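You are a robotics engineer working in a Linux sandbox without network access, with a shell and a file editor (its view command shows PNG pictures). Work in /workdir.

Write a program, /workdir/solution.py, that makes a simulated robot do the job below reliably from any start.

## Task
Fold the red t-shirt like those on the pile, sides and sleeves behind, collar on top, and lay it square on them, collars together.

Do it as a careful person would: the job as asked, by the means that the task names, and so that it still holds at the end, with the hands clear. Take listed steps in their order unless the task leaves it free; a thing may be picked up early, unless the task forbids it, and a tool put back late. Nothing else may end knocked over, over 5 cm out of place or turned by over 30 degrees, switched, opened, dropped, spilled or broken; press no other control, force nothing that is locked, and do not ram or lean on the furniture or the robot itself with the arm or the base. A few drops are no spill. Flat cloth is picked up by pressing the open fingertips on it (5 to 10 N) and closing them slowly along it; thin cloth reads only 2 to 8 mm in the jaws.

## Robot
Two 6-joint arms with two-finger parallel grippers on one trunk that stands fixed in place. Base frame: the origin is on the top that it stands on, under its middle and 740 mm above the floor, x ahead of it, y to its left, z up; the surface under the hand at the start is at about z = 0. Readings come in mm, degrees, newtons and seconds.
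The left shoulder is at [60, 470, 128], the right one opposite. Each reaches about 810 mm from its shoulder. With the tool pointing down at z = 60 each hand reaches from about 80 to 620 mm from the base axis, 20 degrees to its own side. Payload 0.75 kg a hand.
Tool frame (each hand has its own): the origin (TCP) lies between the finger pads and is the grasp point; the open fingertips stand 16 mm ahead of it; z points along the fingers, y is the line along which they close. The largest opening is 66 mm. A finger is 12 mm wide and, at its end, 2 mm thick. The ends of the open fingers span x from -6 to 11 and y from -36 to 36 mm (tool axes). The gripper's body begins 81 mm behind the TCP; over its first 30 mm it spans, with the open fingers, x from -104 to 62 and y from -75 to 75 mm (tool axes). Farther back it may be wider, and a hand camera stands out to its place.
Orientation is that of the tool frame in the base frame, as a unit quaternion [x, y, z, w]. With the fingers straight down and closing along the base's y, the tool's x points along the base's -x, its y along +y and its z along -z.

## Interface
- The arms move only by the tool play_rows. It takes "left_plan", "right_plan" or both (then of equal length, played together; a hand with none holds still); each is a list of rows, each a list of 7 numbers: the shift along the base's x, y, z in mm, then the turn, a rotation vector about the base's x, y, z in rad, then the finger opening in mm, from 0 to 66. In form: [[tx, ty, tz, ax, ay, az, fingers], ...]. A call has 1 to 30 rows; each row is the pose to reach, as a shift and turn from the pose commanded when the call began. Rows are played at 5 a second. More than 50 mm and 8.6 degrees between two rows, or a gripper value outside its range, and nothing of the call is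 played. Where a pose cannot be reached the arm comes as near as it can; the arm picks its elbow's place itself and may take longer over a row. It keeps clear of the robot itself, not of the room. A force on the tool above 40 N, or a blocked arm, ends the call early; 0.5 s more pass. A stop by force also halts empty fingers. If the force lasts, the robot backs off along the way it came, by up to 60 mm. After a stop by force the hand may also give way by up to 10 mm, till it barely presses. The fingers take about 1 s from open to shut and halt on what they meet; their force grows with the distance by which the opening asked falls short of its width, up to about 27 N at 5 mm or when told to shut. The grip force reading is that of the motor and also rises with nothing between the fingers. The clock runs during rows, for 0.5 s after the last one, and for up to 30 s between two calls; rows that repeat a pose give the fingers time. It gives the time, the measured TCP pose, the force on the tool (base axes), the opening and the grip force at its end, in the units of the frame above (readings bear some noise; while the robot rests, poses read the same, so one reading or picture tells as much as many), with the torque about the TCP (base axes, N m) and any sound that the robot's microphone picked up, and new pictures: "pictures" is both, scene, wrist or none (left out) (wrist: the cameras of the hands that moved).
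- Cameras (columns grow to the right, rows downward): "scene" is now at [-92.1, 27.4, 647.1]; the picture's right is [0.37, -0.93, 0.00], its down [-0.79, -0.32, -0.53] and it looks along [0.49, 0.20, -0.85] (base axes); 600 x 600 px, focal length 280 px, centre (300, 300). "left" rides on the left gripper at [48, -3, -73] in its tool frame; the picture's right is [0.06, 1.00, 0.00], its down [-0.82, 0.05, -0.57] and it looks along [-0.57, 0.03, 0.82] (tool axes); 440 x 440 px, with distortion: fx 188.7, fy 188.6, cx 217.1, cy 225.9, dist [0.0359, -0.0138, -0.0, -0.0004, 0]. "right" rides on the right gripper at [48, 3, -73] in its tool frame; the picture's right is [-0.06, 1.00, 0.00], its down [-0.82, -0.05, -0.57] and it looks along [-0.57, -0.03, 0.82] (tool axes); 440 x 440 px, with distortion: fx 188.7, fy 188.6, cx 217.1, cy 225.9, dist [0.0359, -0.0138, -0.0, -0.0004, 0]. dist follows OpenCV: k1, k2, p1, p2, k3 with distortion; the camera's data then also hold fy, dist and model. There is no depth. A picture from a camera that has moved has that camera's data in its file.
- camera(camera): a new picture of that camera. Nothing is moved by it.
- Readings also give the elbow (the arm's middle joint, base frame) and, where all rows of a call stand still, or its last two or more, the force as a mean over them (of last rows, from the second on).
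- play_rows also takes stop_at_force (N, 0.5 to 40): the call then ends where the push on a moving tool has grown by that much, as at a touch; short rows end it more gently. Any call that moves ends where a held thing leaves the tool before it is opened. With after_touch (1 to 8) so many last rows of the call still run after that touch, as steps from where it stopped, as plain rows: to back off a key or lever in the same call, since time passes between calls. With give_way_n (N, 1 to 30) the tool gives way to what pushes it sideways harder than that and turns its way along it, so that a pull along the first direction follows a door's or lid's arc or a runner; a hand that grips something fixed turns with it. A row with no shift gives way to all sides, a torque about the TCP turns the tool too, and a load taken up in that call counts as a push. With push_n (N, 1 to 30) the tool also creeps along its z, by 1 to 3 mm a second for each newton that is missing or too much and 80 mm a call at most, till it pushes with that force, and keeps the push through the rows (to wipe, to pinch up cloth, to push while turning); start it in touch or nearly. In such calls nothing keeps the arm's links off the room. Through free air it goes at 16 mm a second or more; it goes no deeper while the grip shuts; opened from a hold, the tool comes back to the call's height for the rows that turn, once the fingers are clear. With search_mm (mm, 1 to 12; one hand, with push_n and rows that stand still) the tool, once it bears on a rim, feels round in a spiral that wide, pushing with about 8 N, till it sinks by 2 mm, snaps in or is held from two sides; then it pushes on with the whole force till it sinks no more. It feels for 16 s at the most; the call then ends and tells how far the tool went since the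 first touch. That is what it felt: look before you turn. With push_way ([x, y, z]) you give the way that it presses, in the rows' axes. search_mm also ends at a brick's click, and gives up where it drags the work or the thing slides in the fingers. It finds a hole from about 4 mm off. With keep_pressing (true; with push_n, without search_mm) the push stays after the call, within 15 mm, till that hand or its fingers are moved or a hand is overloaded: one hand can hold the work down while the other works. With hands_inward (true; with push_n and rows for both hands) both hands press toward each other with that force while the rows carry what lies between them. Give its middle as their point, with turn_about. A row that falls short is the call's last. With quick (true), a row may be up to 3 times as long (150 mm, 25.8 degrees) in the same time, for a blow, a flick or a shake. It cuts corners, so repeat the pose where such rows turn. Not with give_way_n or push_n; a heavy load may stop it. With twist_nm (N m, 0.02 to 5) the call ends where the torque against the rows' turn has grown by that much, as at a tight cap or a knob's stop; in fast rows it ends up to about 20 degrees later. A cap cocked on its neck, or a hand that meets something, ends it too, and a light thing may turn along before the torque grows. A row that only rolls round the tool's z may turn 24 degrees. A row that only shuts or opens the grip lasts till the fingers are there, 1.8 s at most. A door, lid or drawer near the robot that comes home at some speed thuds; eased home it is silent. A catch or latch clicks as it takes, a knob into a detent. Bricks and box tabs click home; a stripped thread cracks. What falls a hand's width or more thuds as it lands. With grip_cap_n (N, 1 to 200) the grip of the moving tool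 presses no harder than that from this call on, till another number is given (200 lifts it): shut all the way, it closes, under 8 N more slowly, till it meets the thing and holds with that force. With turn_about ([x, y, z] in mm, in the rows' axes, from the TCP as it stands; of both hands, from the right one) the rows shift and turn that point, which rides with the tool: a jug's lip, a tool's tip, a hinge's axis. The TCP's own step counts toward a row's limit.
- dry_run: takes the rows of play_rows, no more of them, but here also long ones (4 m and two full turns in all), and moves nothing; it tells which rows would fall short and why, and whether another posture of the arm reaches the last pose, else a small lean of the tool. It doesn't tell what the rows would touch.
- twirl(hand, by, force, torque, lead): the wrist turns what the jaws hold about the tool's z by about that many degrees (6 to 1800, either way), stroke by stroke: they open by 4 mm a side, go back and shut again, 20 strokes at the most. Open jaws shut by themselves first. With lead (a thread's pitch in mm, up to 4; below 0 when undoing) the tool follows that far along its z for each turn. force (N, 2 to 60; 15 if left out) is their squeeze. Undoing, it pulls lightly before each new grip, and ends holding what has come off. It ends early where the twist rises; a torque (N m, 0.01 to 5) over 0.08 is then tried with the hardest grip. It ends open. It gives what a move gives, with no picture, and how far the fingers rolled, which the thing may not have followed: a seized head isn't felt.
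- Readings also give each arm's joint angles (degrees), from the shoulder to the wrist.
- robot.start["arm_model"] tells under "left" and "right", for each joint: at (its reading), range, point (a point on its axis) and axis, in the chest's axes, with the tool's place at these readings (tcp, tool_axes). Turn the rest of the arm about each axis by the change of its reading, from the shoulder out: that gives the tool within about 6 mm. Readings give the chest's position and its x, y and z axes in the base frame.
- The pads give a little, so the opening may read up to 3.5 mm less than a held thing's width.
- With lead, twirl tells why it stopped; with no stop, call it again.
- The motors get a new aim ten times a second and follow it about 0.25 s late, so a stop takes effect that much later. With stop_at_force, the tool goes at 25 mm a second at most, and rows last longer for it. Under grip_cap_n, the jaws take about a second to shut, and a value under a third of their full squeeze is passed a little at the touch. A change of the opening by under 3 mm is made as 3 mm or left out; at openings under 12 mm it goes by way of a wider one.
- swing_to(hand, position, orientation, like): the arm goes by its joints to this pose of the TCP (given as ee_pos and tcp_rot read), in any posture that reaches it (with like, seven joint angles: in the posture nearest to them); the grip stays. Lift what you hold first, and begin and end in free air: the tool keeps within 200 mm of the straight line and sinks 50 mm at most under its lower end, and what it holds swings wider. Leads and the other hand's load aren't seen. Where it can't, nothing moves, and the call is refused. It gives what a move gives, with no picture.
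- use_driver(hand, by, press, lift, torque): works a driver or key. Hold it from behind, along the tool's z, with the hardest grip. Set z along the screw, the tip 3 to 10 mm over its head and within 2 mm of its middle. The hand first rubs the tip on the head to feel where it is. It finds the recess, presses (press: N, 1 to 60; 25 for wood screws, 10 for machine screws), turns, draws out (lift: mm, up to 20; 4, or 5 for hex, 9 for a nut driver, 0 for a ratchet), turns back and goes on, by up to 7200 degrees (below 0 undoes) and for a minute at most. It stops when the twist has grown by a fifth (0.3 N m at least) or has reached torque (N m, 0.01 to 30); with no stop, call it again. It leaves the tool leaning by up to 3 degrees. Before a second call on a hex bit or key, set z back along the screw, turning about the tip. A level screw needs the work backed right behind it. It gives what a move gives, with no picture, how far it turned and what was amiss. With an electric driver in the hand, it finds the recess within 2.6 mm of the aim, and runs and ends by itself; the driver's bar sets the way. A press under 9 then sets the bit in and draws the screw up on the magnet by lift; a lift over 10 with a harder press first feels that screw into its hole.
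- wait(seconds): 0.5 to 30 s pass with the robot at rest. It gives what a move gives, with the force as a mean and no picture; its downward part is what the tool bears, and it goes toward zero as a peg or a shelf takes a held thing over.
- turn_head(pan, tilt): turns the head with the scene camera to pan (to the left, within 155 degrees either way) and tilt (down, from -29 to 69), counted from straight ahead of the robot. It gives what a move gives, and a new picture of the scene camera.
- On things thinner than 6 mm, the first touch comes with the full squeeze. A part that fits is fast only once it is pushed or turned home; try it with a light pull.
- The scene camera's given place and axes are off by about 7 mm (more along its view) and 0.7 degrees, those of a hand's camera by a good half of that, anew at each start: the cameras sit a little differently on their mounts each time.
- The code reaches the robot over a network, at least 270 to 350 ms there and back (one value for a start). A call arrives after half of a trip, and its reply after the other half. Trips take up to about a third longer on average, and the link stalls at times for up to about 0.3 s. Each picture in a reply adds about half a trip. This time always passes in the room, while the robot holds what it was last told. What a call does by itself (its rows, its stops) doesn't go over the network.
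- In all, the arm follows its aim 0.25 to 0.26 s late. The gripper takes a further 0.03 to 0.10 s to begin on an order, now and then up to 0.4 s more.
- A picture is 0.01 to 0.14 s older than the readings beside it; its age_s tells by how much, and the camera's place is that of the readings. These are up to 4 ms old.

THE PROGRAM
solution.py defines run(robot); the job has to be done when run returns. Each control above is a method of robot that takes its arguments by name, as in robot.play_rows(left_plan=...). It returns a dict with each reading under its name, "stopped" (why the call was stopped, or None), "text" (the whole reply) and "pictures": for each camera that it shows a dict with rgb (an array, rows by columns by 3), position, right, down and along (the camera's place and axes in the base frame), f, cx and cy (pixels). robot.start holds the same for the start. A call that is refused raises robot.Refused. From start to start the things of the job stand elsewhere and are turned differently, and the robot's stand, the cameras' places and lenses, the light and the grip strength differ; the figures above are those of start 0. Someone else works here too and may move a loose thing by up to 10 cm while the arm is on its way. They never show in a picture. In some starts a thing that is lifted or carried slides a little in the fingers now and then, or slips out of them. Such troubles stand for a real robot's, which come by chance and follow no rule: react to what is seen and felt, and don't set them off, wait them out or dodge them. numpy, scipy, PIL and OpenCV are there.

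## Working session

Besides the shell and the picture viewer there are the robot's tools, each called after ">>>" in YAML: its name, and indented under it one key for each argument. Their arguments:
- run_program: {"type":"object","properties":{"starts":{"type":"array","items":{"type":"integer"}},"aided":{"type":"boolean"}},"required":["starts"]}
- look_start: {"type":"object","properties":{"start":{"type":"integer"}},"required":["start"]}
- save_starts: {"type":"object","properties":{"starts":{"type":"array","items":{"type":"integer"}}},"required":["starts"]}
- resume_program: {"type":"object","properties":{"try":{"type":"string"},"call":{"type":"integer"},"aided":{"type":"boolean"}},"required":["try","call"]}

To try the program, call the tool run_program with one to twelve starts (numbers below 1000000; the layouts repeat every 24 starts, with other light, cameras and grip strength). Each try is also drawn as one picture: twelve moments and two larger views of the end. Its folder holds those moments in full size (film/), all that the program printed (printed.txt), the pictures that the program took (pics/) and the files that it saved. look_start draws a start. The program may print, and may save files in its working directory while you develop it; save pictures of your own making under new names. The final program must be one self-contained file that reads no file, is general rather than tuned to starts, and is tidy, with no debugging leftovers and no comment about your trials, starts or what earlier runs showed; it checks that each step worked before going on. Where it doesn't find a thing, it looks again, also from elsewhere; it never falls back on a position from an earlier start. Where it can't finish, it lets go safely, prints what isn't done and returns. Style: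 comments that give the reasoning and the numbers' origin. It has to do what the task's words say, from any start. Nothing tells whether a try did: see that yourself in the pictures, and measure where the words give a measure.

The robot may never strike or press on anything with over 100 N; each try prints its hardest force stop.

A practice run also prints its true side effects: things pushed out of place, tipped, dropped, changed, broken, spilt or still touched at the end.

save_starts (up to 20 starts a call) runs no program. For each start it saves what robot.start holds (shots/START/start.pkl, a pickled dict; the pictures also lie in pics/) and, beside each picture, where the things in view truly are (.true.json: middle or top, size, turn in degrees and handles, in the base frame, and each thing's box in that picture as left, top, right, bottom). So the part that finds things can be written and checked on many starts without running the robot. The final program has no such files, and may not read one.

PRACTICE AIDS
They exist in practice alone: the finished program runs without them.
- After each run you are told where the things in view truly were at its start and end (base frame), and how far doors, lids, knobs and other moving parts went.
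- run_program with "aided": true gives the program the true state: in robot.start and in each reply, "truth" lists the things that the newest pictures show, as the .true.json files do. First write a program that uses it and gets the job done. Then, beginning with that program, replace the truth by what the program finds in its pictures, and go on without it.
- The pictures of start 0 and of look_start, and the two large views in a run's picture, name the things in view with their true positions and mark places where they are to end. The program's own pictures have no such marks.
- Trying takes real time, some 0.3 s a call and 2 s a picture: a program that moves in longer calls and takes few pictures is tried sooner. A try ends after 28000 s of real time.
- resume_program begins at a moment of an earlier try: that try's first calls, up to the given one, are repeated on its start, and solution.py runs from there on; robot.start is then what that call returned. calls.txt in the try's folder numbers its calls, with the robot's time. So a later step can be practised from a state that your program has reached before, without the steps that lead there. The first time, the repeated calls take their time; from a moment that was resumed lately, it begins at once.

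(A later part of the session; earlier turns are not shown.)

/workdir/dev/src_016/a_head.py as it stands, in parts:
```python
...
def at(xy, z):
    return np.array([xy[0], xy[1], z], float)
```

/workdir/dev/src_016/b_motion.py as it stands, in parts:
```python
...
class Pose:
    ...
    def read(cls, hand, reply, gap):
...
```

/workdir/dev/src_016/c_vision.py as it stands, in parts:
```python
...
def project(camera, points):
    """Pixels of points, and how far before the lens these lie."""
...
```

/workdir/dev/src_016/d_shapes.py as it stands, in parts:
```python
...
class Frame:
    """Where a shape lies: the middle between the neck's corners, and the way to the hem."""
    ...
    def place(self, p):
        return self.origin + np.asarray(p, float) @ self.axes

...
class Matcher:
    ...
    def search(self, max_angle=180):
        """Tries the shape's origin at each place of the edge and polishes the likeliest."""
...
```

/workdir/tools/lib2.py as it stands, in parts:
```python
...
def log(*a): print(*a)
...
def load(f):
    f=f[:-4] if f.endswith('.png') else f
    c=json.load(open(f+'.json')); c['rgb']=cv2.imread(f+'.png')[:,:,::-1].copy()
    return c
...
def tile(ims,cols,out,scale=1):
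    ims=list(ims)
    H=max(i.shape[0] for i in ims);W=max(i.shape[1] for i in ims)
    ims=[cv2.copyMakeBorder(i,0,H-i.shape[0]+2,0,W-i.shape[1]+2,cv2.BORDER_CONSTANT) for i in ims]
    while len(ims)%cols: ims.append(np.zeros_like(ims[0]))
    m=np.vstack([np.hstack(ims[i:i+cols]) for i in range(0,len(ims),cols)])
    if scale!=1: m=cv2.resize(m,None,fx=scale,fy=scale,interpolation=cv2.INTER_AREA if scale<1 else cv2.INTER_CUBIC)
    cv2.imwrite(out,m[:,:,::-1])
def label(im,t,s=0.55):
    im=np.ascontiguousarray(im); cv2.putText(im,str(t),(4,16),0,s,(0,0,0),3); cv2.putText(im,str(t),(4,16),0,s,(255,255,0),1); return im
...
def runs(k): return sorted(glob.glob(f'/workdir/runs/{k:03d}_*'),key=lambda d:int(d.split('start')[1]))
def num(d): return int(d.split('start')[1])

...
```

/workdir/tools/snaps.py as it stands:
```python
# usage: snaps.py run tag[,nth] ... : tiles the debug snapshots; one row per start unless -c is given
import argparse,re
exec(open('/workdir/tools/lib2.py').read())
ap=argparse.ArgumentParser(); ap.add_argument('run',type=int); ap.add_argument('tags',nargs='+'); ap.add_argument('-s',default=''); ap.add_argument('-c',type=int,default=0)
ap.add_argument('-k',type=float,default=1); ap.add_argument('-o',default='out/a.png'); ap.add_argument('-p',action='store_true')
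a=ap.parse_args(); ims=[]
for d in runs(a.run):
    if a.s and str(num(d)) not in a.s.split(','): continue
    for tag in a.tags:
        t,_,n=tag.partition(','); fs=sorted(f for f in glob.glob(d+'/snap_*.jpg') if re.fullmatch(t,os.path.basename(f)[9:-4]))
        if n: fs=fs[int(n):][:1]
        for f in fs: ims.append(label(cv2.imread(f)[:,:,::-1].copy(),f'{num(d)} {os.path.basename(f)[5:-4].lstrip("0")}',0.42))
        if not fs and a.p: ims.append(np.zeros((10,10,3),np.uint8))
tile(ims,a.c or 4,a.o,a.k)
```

View /workdir/out/a.png

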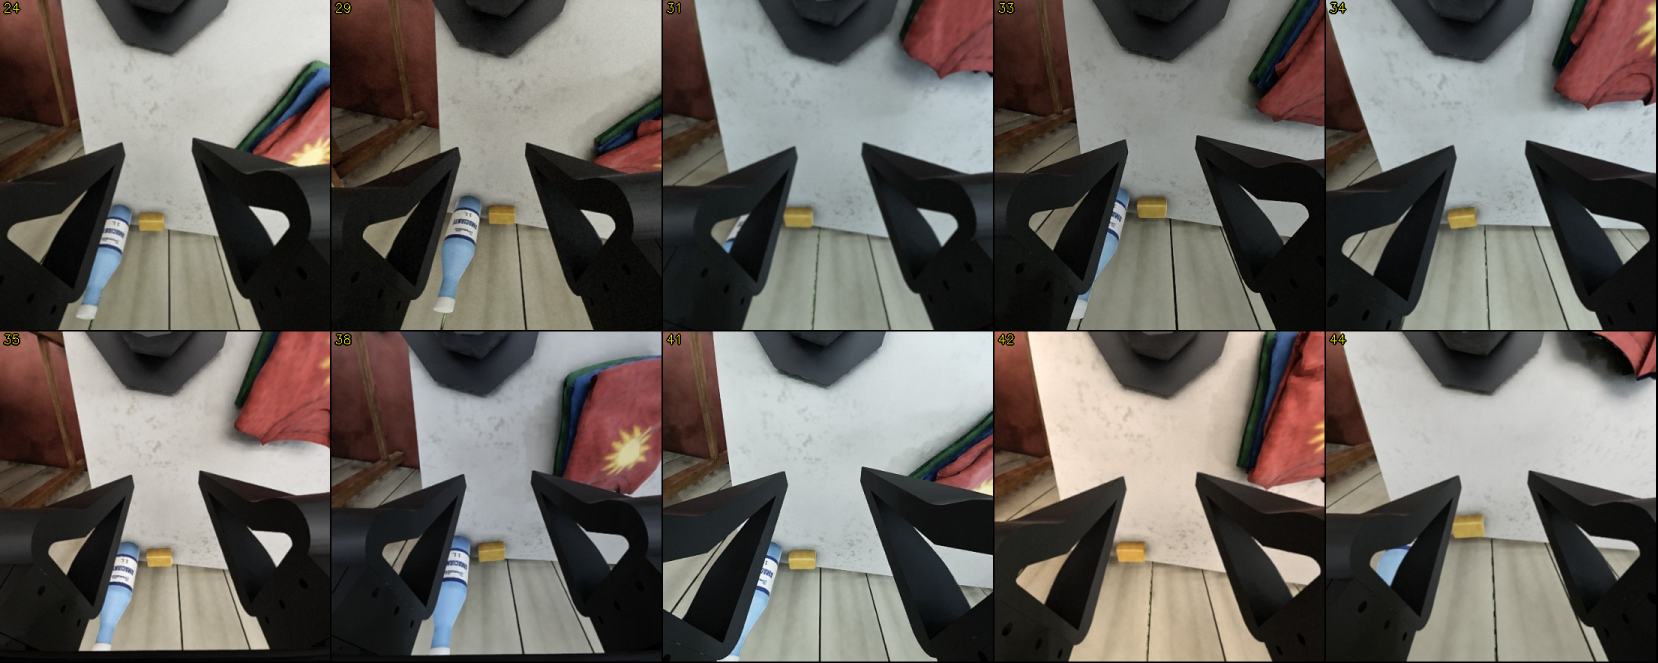

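```bash
cd /workdir; cat src/z_res.py; for s in 31 35 42; do echo == $s; grep -v TRUTH runs/016_start$s/log.txt | grep -B8 -A3 -m1 " placed " | cut -c1-220; done; sed -n '42,52p' runs/016_start31/calls.txt | cut -c1-160; ls runs | tail -30 | tr '\n' ' '
```

```text
def run(robot):
    job = Folder(robot)
    setup(job)
    job.survey()
    VARIANT.update(end=0)
    VARIANT.update(globals().get('FORCE', {}))
    log(VARIANT)
    view = job.look(8)
    matcher = Matcher(view.cloth, view.known, STRIP)
    points = GRID[view.cloth]
    axis = azimuth(np.linalg.eigh(np.cov(points.T))[1][:, 1]); axis = wrap(axis, 180)
    frame = Frame(points.mean(0) - 228 * way(axis), axis)
    try:
        view, frame = job.see_strip(frame, 'turned')
        view, frame = job.fold_in_half(view, frame)
        job.put_on_pile(view, frame)
    except Setback as why:
        log('SETBACK', why)
    print('end', [l[:130] for l in LOG if ' final ' in l or 'SETB' in l])
== 31
135.8 #43 leans [(-91, [2.0, -33.0]), (90, [25.0, 26.0])] 25
139.6 #45 see the half fold [ 96. -25.] 6 from [79. -9.] 0 3.4 [[-87.0, -84.0, nan, nan, nan], [87.0, 81.0, nan, nan, nan]] [[4.0, 4.0, -2.0], [218.0, 220.0, 218.0]]
139.6 #45 seen real 1956 [[107, 17, 8], [112, -20, 7], [148, 24, 5], [194, -63, 20]] [91.0, -29.0, 2.0] 43.0
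143.0 #46 pinch left [298.  55.] closing 6 yaw -84 [  3. -28.] guess [-11. -19.] shift [ -9. -15.]
147.0 #47 pinched real 2001 l [299.  51.  14.] F[ 0. -3.  9.] w6.0/32.9
147.0 #48 pinch right [311. -64.] closing 6 yaw 96 [-3. 28.] guess [-10.  -9.] shift [-14.  -7.]
150.9 #49 pinched real 2069 r [310. -60.  14.] F[-1. -1.  7.] w6.0/33.0
156.2 #50 lifted real 2175 l [ 139. -174.  241.] F[  1. -13.   4.] w5.8/33.0 r [ 143. -292.  259.] F[2. 6. 5.] w5.6/33.4 [[123, -244, 70], [130, -301, 72], [142, -253, 81], [132, -319, 145]] [153.0, -285.0, 43.0] 278.0
162.0 #52 placed 188 195 real 2300 l [ -54. -189.   64.] F[ 2. 12.  4.] w5.2/33.0 r [ -50. -303.   60.] F[ 6. -2.  1.] w5.6/33.2 [[70, -215, 48], [100, -284, 46], [104, -232, 43], [54, -299, 53]] [137.0, -234.0, 43.0] 82
162.0 #52 leans [array([-30., -28.]), array([35.,  1.])] 38
166.8 #54 end real 2347 [[63, -211, 46], [96, -279, 46], [99, -226, 43], [51, -296, 53]] [130.0, -227.0, 43.0] 82.0
166.8 #54 PILE MOVED [-2.  1.  2.] at end
== 35
172.7 #50 leans [(80, [10.0, -7.0]), (86, [11.0, 23.0])] 27
176.7 #52 see the half fold [100.  14.] -2 from [81. 16.] -4 2.6 [[-88.0, -85.0, nan, nan, nan], [83.0, 86.0, nan, nan, nan]] [[8.0, 6.0, 1.0], [215.0, 215.0, 221.0]]
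176.7 #52 seen real 2432 [[108, 21, 4], [123, -24, 17], [167, 54, 11], [192, -13, 24]] [96.0, 17.0, 2.0] 40.0
180.0 #53 pinch left [312.  70.] closing -2 yaw -92 [ -1. -21.] guess [-9. -1.] shift [-7. -1.]
184.3 #54 pinched real 2505 l [313.  67.  14.] F[ 2. -2.  9.] w4.6/33.0
184.3 #55 pinch right [307. -57.] closing -2 yaw 88 [ 1. 28.] guess [-7. -6.] shift [ -9. -10.]
188.7 #56 pinched real 2589 r [306. -57.  13.] F[-4. -4. 11.] w5.1/33.1
194.0 #57 lifted real 2721 l [ 195. -144.  250.] F[-1.  2.  2.] w4.2/33.3 r [ 206. -272.  254.] F[5. 8. 6.] w4.8/32.9 [[171, -182, 59], [182, -254, 72], [195, -207, 88], [182, -250, 131]] [211.0, -235.0, 39.0] 267.0
199.9 #59 placed 184 193 real 2884 l [   2. -162.   65.] F[2. 8. 6.] w4.0/32.8 r [  11. -286.   60.] F[ 4. -4.  2.] w4.4/33.2 [[150, -159, 52], [156, -243, 51], [152, -195, 50], [116, -240, 50]] [200.0, -210.0, 41.0] 75.
199.9 #59 leans [array([-11., -15.]), array([35.,  2.])] 21
205.0 #61 end real 2922 [[150, -159, 52], [156, -243, 51], [153, -195, 49], [116, -240, 49]] [200.0, -210.0, 39.0] 75.0
205.0 #61 see the shirt on the pile [ 214. -212.] -176 from [ 196. -210.] -176 3.8 [[-90.0, -88.0, nan, nan, nan], [97.0, 87.0, nan, nan, nan]] [[-3.0, 10.0, 12.0], [227.0, 224.0, 210.0]]
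== 42
132.5 #43 leans [(73, [-5.0, -33.0]), (72, [-7.0, 20.0])] 34
136.1 #45 see the half fold [ 84. 123.] -14 from [ 80. 132.] -17 4.6 [[-85.0, -78.0, nan, nan, nan], [79.0, 80.0, nan, nan, nan]] [[6.0, 8.0, 3.0], [215.0, 221.0, 218.0]]
136.1 #45 seen real 1877 [[113, 126, 4], [109, 110, 12], [169, 161, 10], [168, 104, 18]] [93.0, 125.0, 2.0] 46.0
139.8 #46 pinch left [302. 132.] closing -14 yaw -104 [ -7. -27.] guess [-9. -9.] shift [ 5. -7.]
148.2 #47 pinched real 1990 l [308. 130.  16.] F[ 0. -1. 10.] w6.6/15.5
148.2 #48 pinch right [273.  17.] closing -14 yaw -92 [0. 7.] guess [-4.  6.] shift [8. 6.]
152.4 #49 pinched real 2056 r [281.  22.  10.] F[ 5. 11. 10.] w4.4/31.5
158.3 #50 lifted real 2206 l [211. -98. 252.] F[-2. 15. -7.] w5.0/31.6 r [ 255. -208.  255.] F[6. 9. 6.] w4.2/31.8 [[214, -133, 57], [229, -192, 78], [239, -118, 95], [229, -162, 97]] [261.0, -164.0, 34.0] 269.0
164.1 #52 placed 188 195 real 2338 l [  35. -175.   62.] F[  1. -11.   9.] w4.6/32.0 r [  76. -279.   62.] F[-1.  0.  5.] w4.2/31.8 [[176, -145, 46], [194, -205, 47], [181, -136, 57], [183, -173, 43]] [245.0, -153.0, 41.
164.1 #52 leans [array([ -1., -30.]), array([13.,  6.])] 26
168.9 #54 end real 2375 [[177, -145, 45], [194, -205, 47], [184, -136, 55], [183, -173, 43]] [247.0, -153.0, 39.0] 82.0
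168.9 #54 see the shirt on the pile [ 245. -159.] -157 from [ 235. -156.] -158 4.4 [[-89.0, -85.0, nan, nan, nan], [92.0, 74.0, nan, nan, nan]] [[-1.0, 4.0, 10.0], [212.0, 220.0, 210.0]]
42 133.5 s play_rows
43 135.8 s play_rows
44 137.2 s play_rows
45 139.6 s play_rows
46 143.0 s play_rows
47 147.0 s play_rows
48 147.3 s camera
49 150.9 s play_rows
50 156.2 s play_rows
51 160.1 s play_rows
52 162.0 s play_rows
014_start20 014_start23 014_start4 014_start5 014_start7 014_start9 015_start11 015_start12 015_start13 015_start15 015_start16 015_start19 015_start21 015_start22 015_start25 015_start3 015_start6 015_start8 016_start24 016_start28 016_start29 016_start31 016_start33 016_start34 016_start35 016_start38 016_start41 016_start42 016_start44 016_start47 
```

```bash
cd /workdir; cat > tools/endpics.py <<'E'
# usage: endpics.py RUN [starts] : the head camera's picture of each final, enlarged
import re
exec(open('/workdir/tools/lib2.py').read())
ims=[]
for k in sys.argv[1].split(','):
  for d in runs(int(k)):
    if len(sys.argv)>2 and str(num(d)) not in sys.argv[2].split(','): continue
    L=open(d+'/log.txt').read()
    pics=sorted(glob.glob(d+'/pics/*_scene.json'))
    for m in re.finditer(r'(\S+) #\d+ see the shirt on the pile \[\s*(\S+)\s+(\S+)\s*\] (\S+)',L):
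        t=float(m[1]); best=min(pics,key=lambda f:abs(json.load(open(f)).get('time_s',-99)-t))
        c=load(best[:-5]); p=Frame([float(m[2]),float(m[3])],float(m[4])).place([108,0])
        u=project(c,at(p,60))[0]
        im=cv2.getRectSubPix(c['rgb'],(170,170),tuple(map(float,u)))
        im=np.clip((im/np.percentile(im,97))**0.9*250,0,255).astype(np.uint8)
        ims.append(label(cv2.resize(im,None,fx=2.4,fy=2.4,interpolation=cv2.INTER_CUBIC),'%s/%d'%(k,num(d))))
tile(ims,4,'/workdir/out/a.png')
E
cat runs/016_start31/pics/001_scene.json | head -c 900; python3 tools/endpics.py 16 31,33,34,35,42,44,24,41
```

```text
{"position": [-86.0, 20.1, 650.8], "right": [0.2613, -0.9653, 0.0], "down": [-0.7919, -0.2143, -0.5718], "along": [0.552, 0.1494, -0.8204], "f": 247.0, "cx": 300.0, "cy": 300.0, "age_s": 0.088}
```

```bash
cd /workdir; cat > tools/endpics.py <<'E'
# usage: endpics.py RUN[,RUN] [starts] : the head camera's picture of each final, enlarged
import re
exec(open('/workdir/tools/lib2.py').read())
ims=[]
for k in sys.argv[1].split(','):
  for d in runs(int(k)):
    if len(sys.argv)>2 and str(num(d)) not in sys.argv[2].split(','): continue
    L=open(d+'/log.txt').read()
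    m=re.search(r'see the shirt on the pile \[\s*(\S+)\s+(\S+)\s*\] (\S+)',L)
    if not m: continue
    fr=Frame([float(m[1]),float(m[2])],float(m[3])); found=None
    for f in sorted(glob.glob(d+'/pics/*_scene.json')):
        c=load(f[:-5]); u=project(c,at(fr.place([108,0]),60))[0]
        im=cv2.getRectSubPix(c['rgb'],(150,150),tuple(map(float,u))); p=im[45:105,45:105].astype(float)
        sun=((p[...,2]<0.8*p[...,1])&(p[...,1]>0.8*p[...,0])&(p[...,0]>120)).sum(); dark=(im.max(-1)<60).mean()
        if sun>250 and (found is None or dark<found[0]-0.002): found=dark,im
        elif found is not None and sun<250: break
    if found:
        im=found[1]; im=np.clip((im/np.percentile(im,97))**0.9*250,0,255).astype(np.uint8)
        ims.append(label(cv2.resize(im,None,fx=2.7,fy=2.7,interpolation=cv2.INTER_CUBIC),'%s/%d'%(k,num(d))))
tile(ims,4,'/workdir/out/a.png')
E
python3 tools/endpics.py 16 31,33,34,35,42,44,24,41
```

```text
(no output)
```

View /workdir/out/a.png

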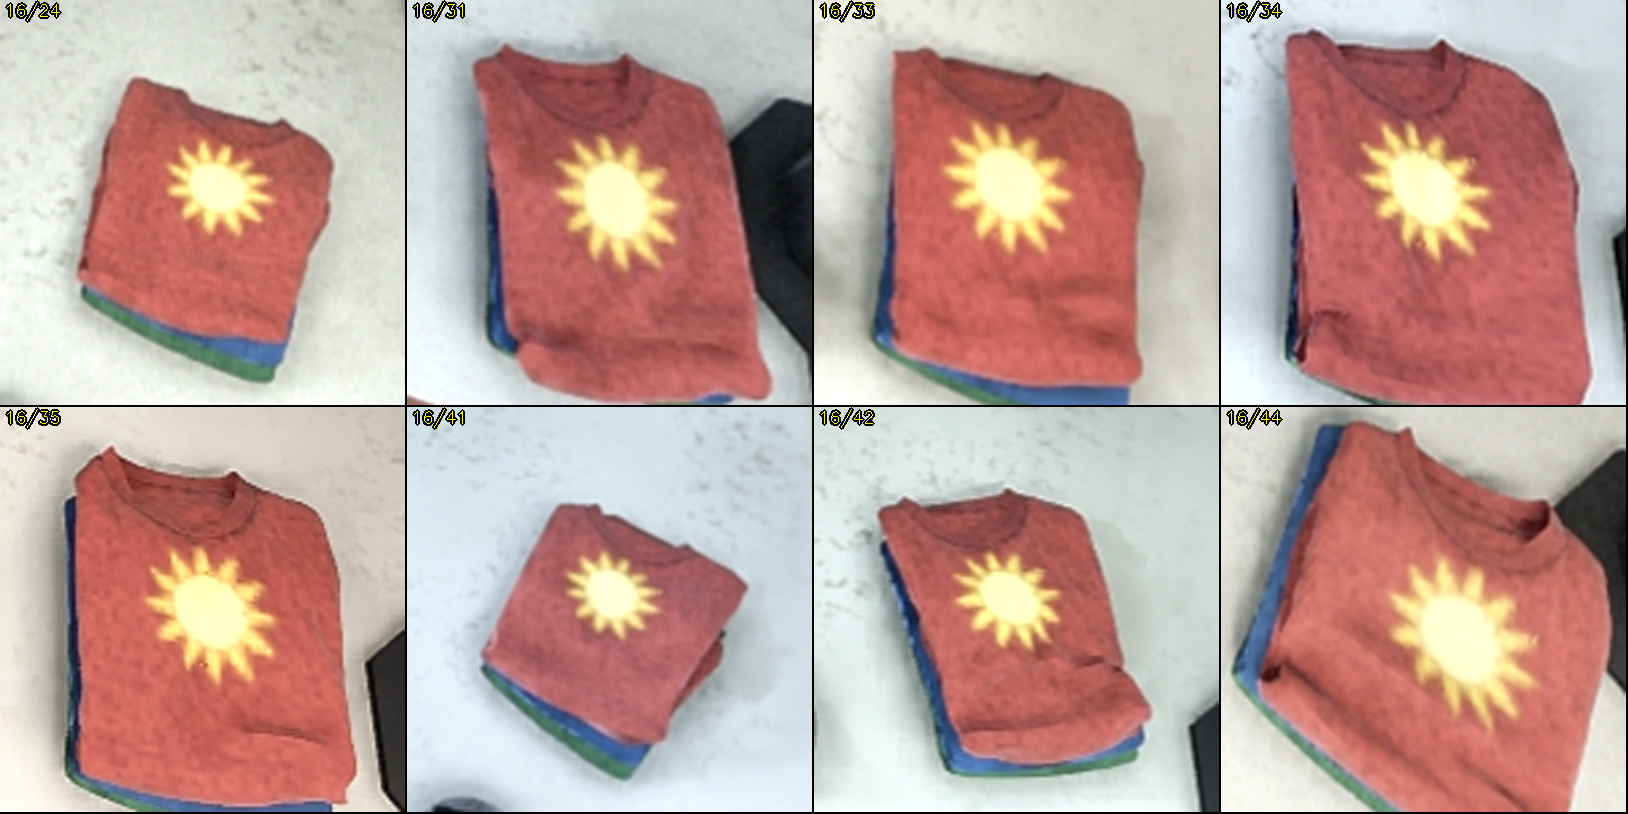

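```bash
cd /workdir; grep -v TRUTH runs/016_start33/log.txt | sed -n '/ATTEMPT 1/,$p' | grep -v -E "seen real" | cut -c1-175 | head -50; ls runs/016_start33 | grep snap | sed -n '24,70p' | tr '\n' ' '
```

```text
169.8 #55 ATTEMPT 1 {'spot': [42, 0], 'back': 0, 'drag': 14}
169.8 #55 top [ 200. -167.] -176 1 5.8
174.6 #56 pinch left [  17. -140.] closing -36 yaw 54 [ -8. -11.] guess [4. 0.] shift [-6.  8.]
182.8 #57 pinched real 2450 l [  14. -142.   56.] F[ 0. -7.  8.] w2.3/6.7
191.5 #59 trailed real 2588 l [273. 489. 132.] F[1. 0. 3.] w2.1/6.3 [[379, 426, 7], [259, 397, 1], [270, 348, 1], [315, 408, 11]] [313.0, 349.0, 7.0] 141.0
191.5 #59 tips 170 [161, 170, 110, 103]
195.9 #61 tips 168 [136, 161, 168, 101]
198.5 #62 pinch left [318. 598.] closing -120 yaw -30 [0. 0.] guess [ 7. -9.] shift None
198.5 #62 SETBACK the cloth is not where it was seen
202.6 #64 ATTEMPT 2 {'spot': [95, 15], 'back': 14, 'drag': 14}
202.6 #64 top [190. 381.] -2 1 5.5
205.4 #65 pinch left [210. 354.] closing 8 yaw 89 [ 0. 14.] guess [ 0. -8.] shift [-10.   0.]
209.5 #66 pinched real 2677 l [207. 357.   2.] F[-1.  1. 12.] w4.2/31.9
218.4 #68 trailed real 2815 l [276. 483. 129.] F[3. 0. 2.] w4.0/32.2 [[338, 111, 2], [337, 282, 1], [266, 505, 70], [234, 226, 7]] [242.0, 450.0, 9.0] 146.0
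218.4 #68 tips 409 [408, 409]
221.4 #69 pinch right [331.  96.] closing 79 yaw 27 [19. 10.] guess [2. 6.] shift [2. 8.]
229.6 #70 pinched real 2952 r [329. 102.   5.] F[-0.  0.  9.] w2.5/11.1
236.8 #72 away 435 real 3038 l [462. 353.  82.] F[ 1. -1.  3.] w3.8/32.3 r [460. -88.  90.] F[1. 2. 4.] w2.5/11.0 [[480, -87, 56], [353, 69, 4], [488, 364, 28], [315, 82, 8]] 
236.8 #72 hem [360. 231.] -33 6.0
236.8 #72 top [455. 346.] -59 -1 3.6
236.8 #72 cuff (array([305.,  74.]), (82, 64))
241.5 #74 pinch right [320.  84.] closing 36 yaw -64 [-9. 19.] guess [2. 7.] shift [ 6. 15.]
246.4 #75 pinched real 3168 r [330.  93.   8.] F[ 8. 10. 11.] w2.9/31.7
253.8 #77 away 346 real 3254 l [461. 309.  78.] F[0. 0. 4.] w3.8/32.3 r [462. -46.  88.] F[4. 6. 2.] w2.7/31.5 [[272, -29, 1], [251, 237, 2], [473, 315, 29], [471, -50, 92]] [
253.8 #77 hem [208. 109.] 11 6.7
253.8 #77 top [582.  77.] 167 -1 4.2
253.8 #77 cuff (array([253., -37.]), (116, 194))
257.8 #79 pinch right [261. -21.] closing 63 yaw -27 [0. 0.] guess [7. 6.] shift [13. 10.]
262.5 #80 pinched real 3345 r [267. -16.   3.] F[ 4.  8. 13.] w3.1/31.7
270.0 #82 away 431 real 3428 l [458. 351.  81.] F[ 0. -1.  4.] w3.8/31.9 r [463. -85.  89.] F[1. 1. 3.] w2.9/32.2 [[477, -90, 88], [333, 74, 3], [477, 359, 26], [378, 112, 2]]
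270.0 #82 hem [417. -28.] 44 2.5
274.1 #84 pinch right [480. -68.] closing 134 yaw 44 [29. 20.] guess [ 9. -0.] shift None
274.1 #84 SETBACK the cloth is not where it was seen
278.0 #86 ATTEMPT 3 {'spot': [42, 0], 'back': 14, 'drag': 14}
278.0 #86 top [523.  98.] 163 -1 4.3
282.1 #87 pinch left [499. 357.] closing -131 yaw -173 [34. 10.] guess [ 14. -13.] shift [-12.   3.]
286.6 #88 pinched real 3583 l [491. 360.  -1.] F[-1. -1. 10.] w3.1/31.6
296.2 #90 trailed real 3763 l [283. 480. 127.] F[0. 0. 3.] w2.3/32.2 [[276, 89, 2], [244, 212, 20], [281, 490, 129], [293, 222, 4]] [352.0, 420.0, 2.0] 155.0
296.2 #90 tips 391 [387, 391, 319]
299.5 #91 pinch right [271. 106.] closing 43 yaw -57 [-11.  18.] guess [ 2. 10.] shift [2. 6.]
304.3 #92 pinched real 3962 r [278. 108.   8.] F[10. 17. 10.] w2.7/31.7
311.4 #94 away 426 real 4091 l [464. 347.  84.] F[ 0. -1.  4.] w2.3/31.7 r [461. -84.  92.] F[2. 1. 4.] w2.5/32.0 [[484, -103, 102], [334, 89, 10], [474, 341, 87], [294, 61, 9
311.4 #94 hem [340. 193.] -28 6.2
311.4 #94 top [420. 275.] -59 -1 2.8
315.7 #96 pinch right [283.  57.] closing 18 yaw -72 [-2.  7.] guess [4. 8.] shift [ 4. 14.]
319.9 #97 pinched real 4280 r [290.  63.   3.] F[ 4.  6. 12.] w2.1/32.0
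327.1 #99 away 435 real 4422 l [461. 351.  83.] F[-0. -3.  3.] w2.3/31.7 r [458. -83.  92.] F[1. 3. 4.] w2.1/32.0 [[251, 31, 2], [342, 295, 7], [471, 344, 86], [474, -88, 99]]
327.1 #99 hem [282. 177.] -18 4.2
327.1 #99 top [490. -52.] 27 -1 4.9
327.1 #99 cuff (array([247.,  33.]), (194, 194))
snap_024_wrist.jpg snap_025_top.jpg snap_026_corner.jpg snap_027_pinchl.jpg snap_028_trail.jpg snap_029_trail.jpg snap_030_pinchl.jpg snap_031_top.jpg snap_032_corner.jpg snap_033_pinchl.jpg snap_034_trail.jpg snap_035_pinchr.jpg snap_036_hem.jpg snap_037_top.jpg snap_038_pinchr.jpg snap_039_hem.jpg snap_040_top.jpg snap_041_pinchr.jpg snap_042_hem.jpg snap_043_pinchr.jpg snap_044_top.jpg snap_045_corner.jpg snap_046_pinchl.jpg snap_047_trail.jpg snap_048_pinchr.jpg snap_049_hem.jpg snap_050_top.jpg snap_051_pinchr.jpg snap_052_hem.jpg snap_053_top.jpg snap_054_trail.jpg snap_055_pinchr.jpg snap_056_hem.jpg snap_057_top.jpg snap_058_pinchr.jpg snap_059_hem.jpg snap_060_pinchr.jpg snap_061_pinchr.jpg 
```

```bash
cd /workdir; python3 tools/snaps.py 16 'top|hem|trail|corner' -s 44 -c 6 -k 0.72; grep -v TRUTH runs/016_start44/log.txt | sed -n '1,/first side/p' | grep -E "tips|hem|top|SETB|ATT|WRONG|TANG|cuff|toward" | cut -c1-220
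```

```text
  3.4 #2 ATTEMPT 0 {'spot': [95, 15], 'back': 14, 'drag': 6}
  3.4 #2 top [111. 122.] 158 1 6.2
 23.9 #6 tips 427 [426, 380, 427]
 38.2 #10 hem [300. 143.] -12 5.2
 38.2 #10 top [346. 244.] -40 -1 1.8
 56.5 #15 hem [218. 139.] -2 1.7
 77.3 #20 toward 425 real 1349 l [133. 292.  45.] F[-0. -1.  4.] w2.7/8.4 r [ 130. -142.  103.] F[1. 4. 4.] w4.0/9.4 [[209, -30, 2], [113, -138, 35], [420, -23, 14], [147, 296, 50]] [207.0, 85.0, 26.0] 117.0
 77.3 #20 top [132. 203.] 8 1 4.6
 85.5 #22 toward 435 real 1454 l [132. 293.  44.] F[-1. -1.  5.] w2.7/8.4 r [ 132. -150.   92.] F[1. 3. 3.] w3.8/9.3 [[218, -27, 2], [123, -157, 21], [435, -21, 12], [135, 303, 47]] [218.0, 86.0, 19.0] 105.0
 85.5 #22 top [134. 226.] 6 1 4.6
 94.8 #24 toward 435 real 1566 l [134. 292.  48.] F[ 0. -2.  5.] w2.6/8.0 r [ 134. -147.   94.] F[1. 5. 4.] w3.8/8.9 [[222, -15, 2], [129, -164, 26], [420, 7, 13], [138, 285, 53]] [200.0, 103.0, 26.0] 108.0
 94.8 #24 top [133. 202.] 7 1 4.5
 94.8 #24 SETBACK the collar did not come to lie open
100.2 #26 ATTEMPT 1 {'spot': [42, 0], 'back': 14, 'drag': 6}
100.2 #26 top [ 92. 114.] -22 -1 5.8
121.0 #30 tips 444 [444, 444]
139.2 #34 hem [224. 164.] -14 6.1
139.2 #34 top [268. 263.] -40 -1 1.4
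160.2 #39 hem [204. 109.] 5 3.3
180.6 #44 toward 425 real 2546 l [130. 291.  47.] F[ 0. -1.  5.] w3.5/4.4 r [ 130. -142.  103.] F[-0.  2.  4.] w3.8/10.7 [[112, -158, 38], [202, -28, 2], [129, 294, 51], [437, -27, 7]] [319.0, 202.0, 2.0] 117.0
180.6 #44 top [331. 206.] -130 1 1.6
180.6 #44 WRONG WAY UP
207.0 #50 tips 437 [437, 413, 437, 361]
221.6 #54 hem [244. 145.] -15 5.7
221.6 #54 top [291. 250.] -40 -1 1.6
242.1 #59 hem [213. 109.] 4 1.9
262.7 #64 toward 425 real 3437 l [131. 293.  45.] F[ 0. -1.  4.] w4.0/5.3 r [ 130. -144.  107.] F[0. 3. 5.] w3.7/12.0 [[198, -30, 2], [118, -141, 52], [439, -41, 11], [128, 296, 49]] [331.0, 194.0, 2.0] 120.0
262.7 #64 top [344. 197.] -131 1 1.7
```

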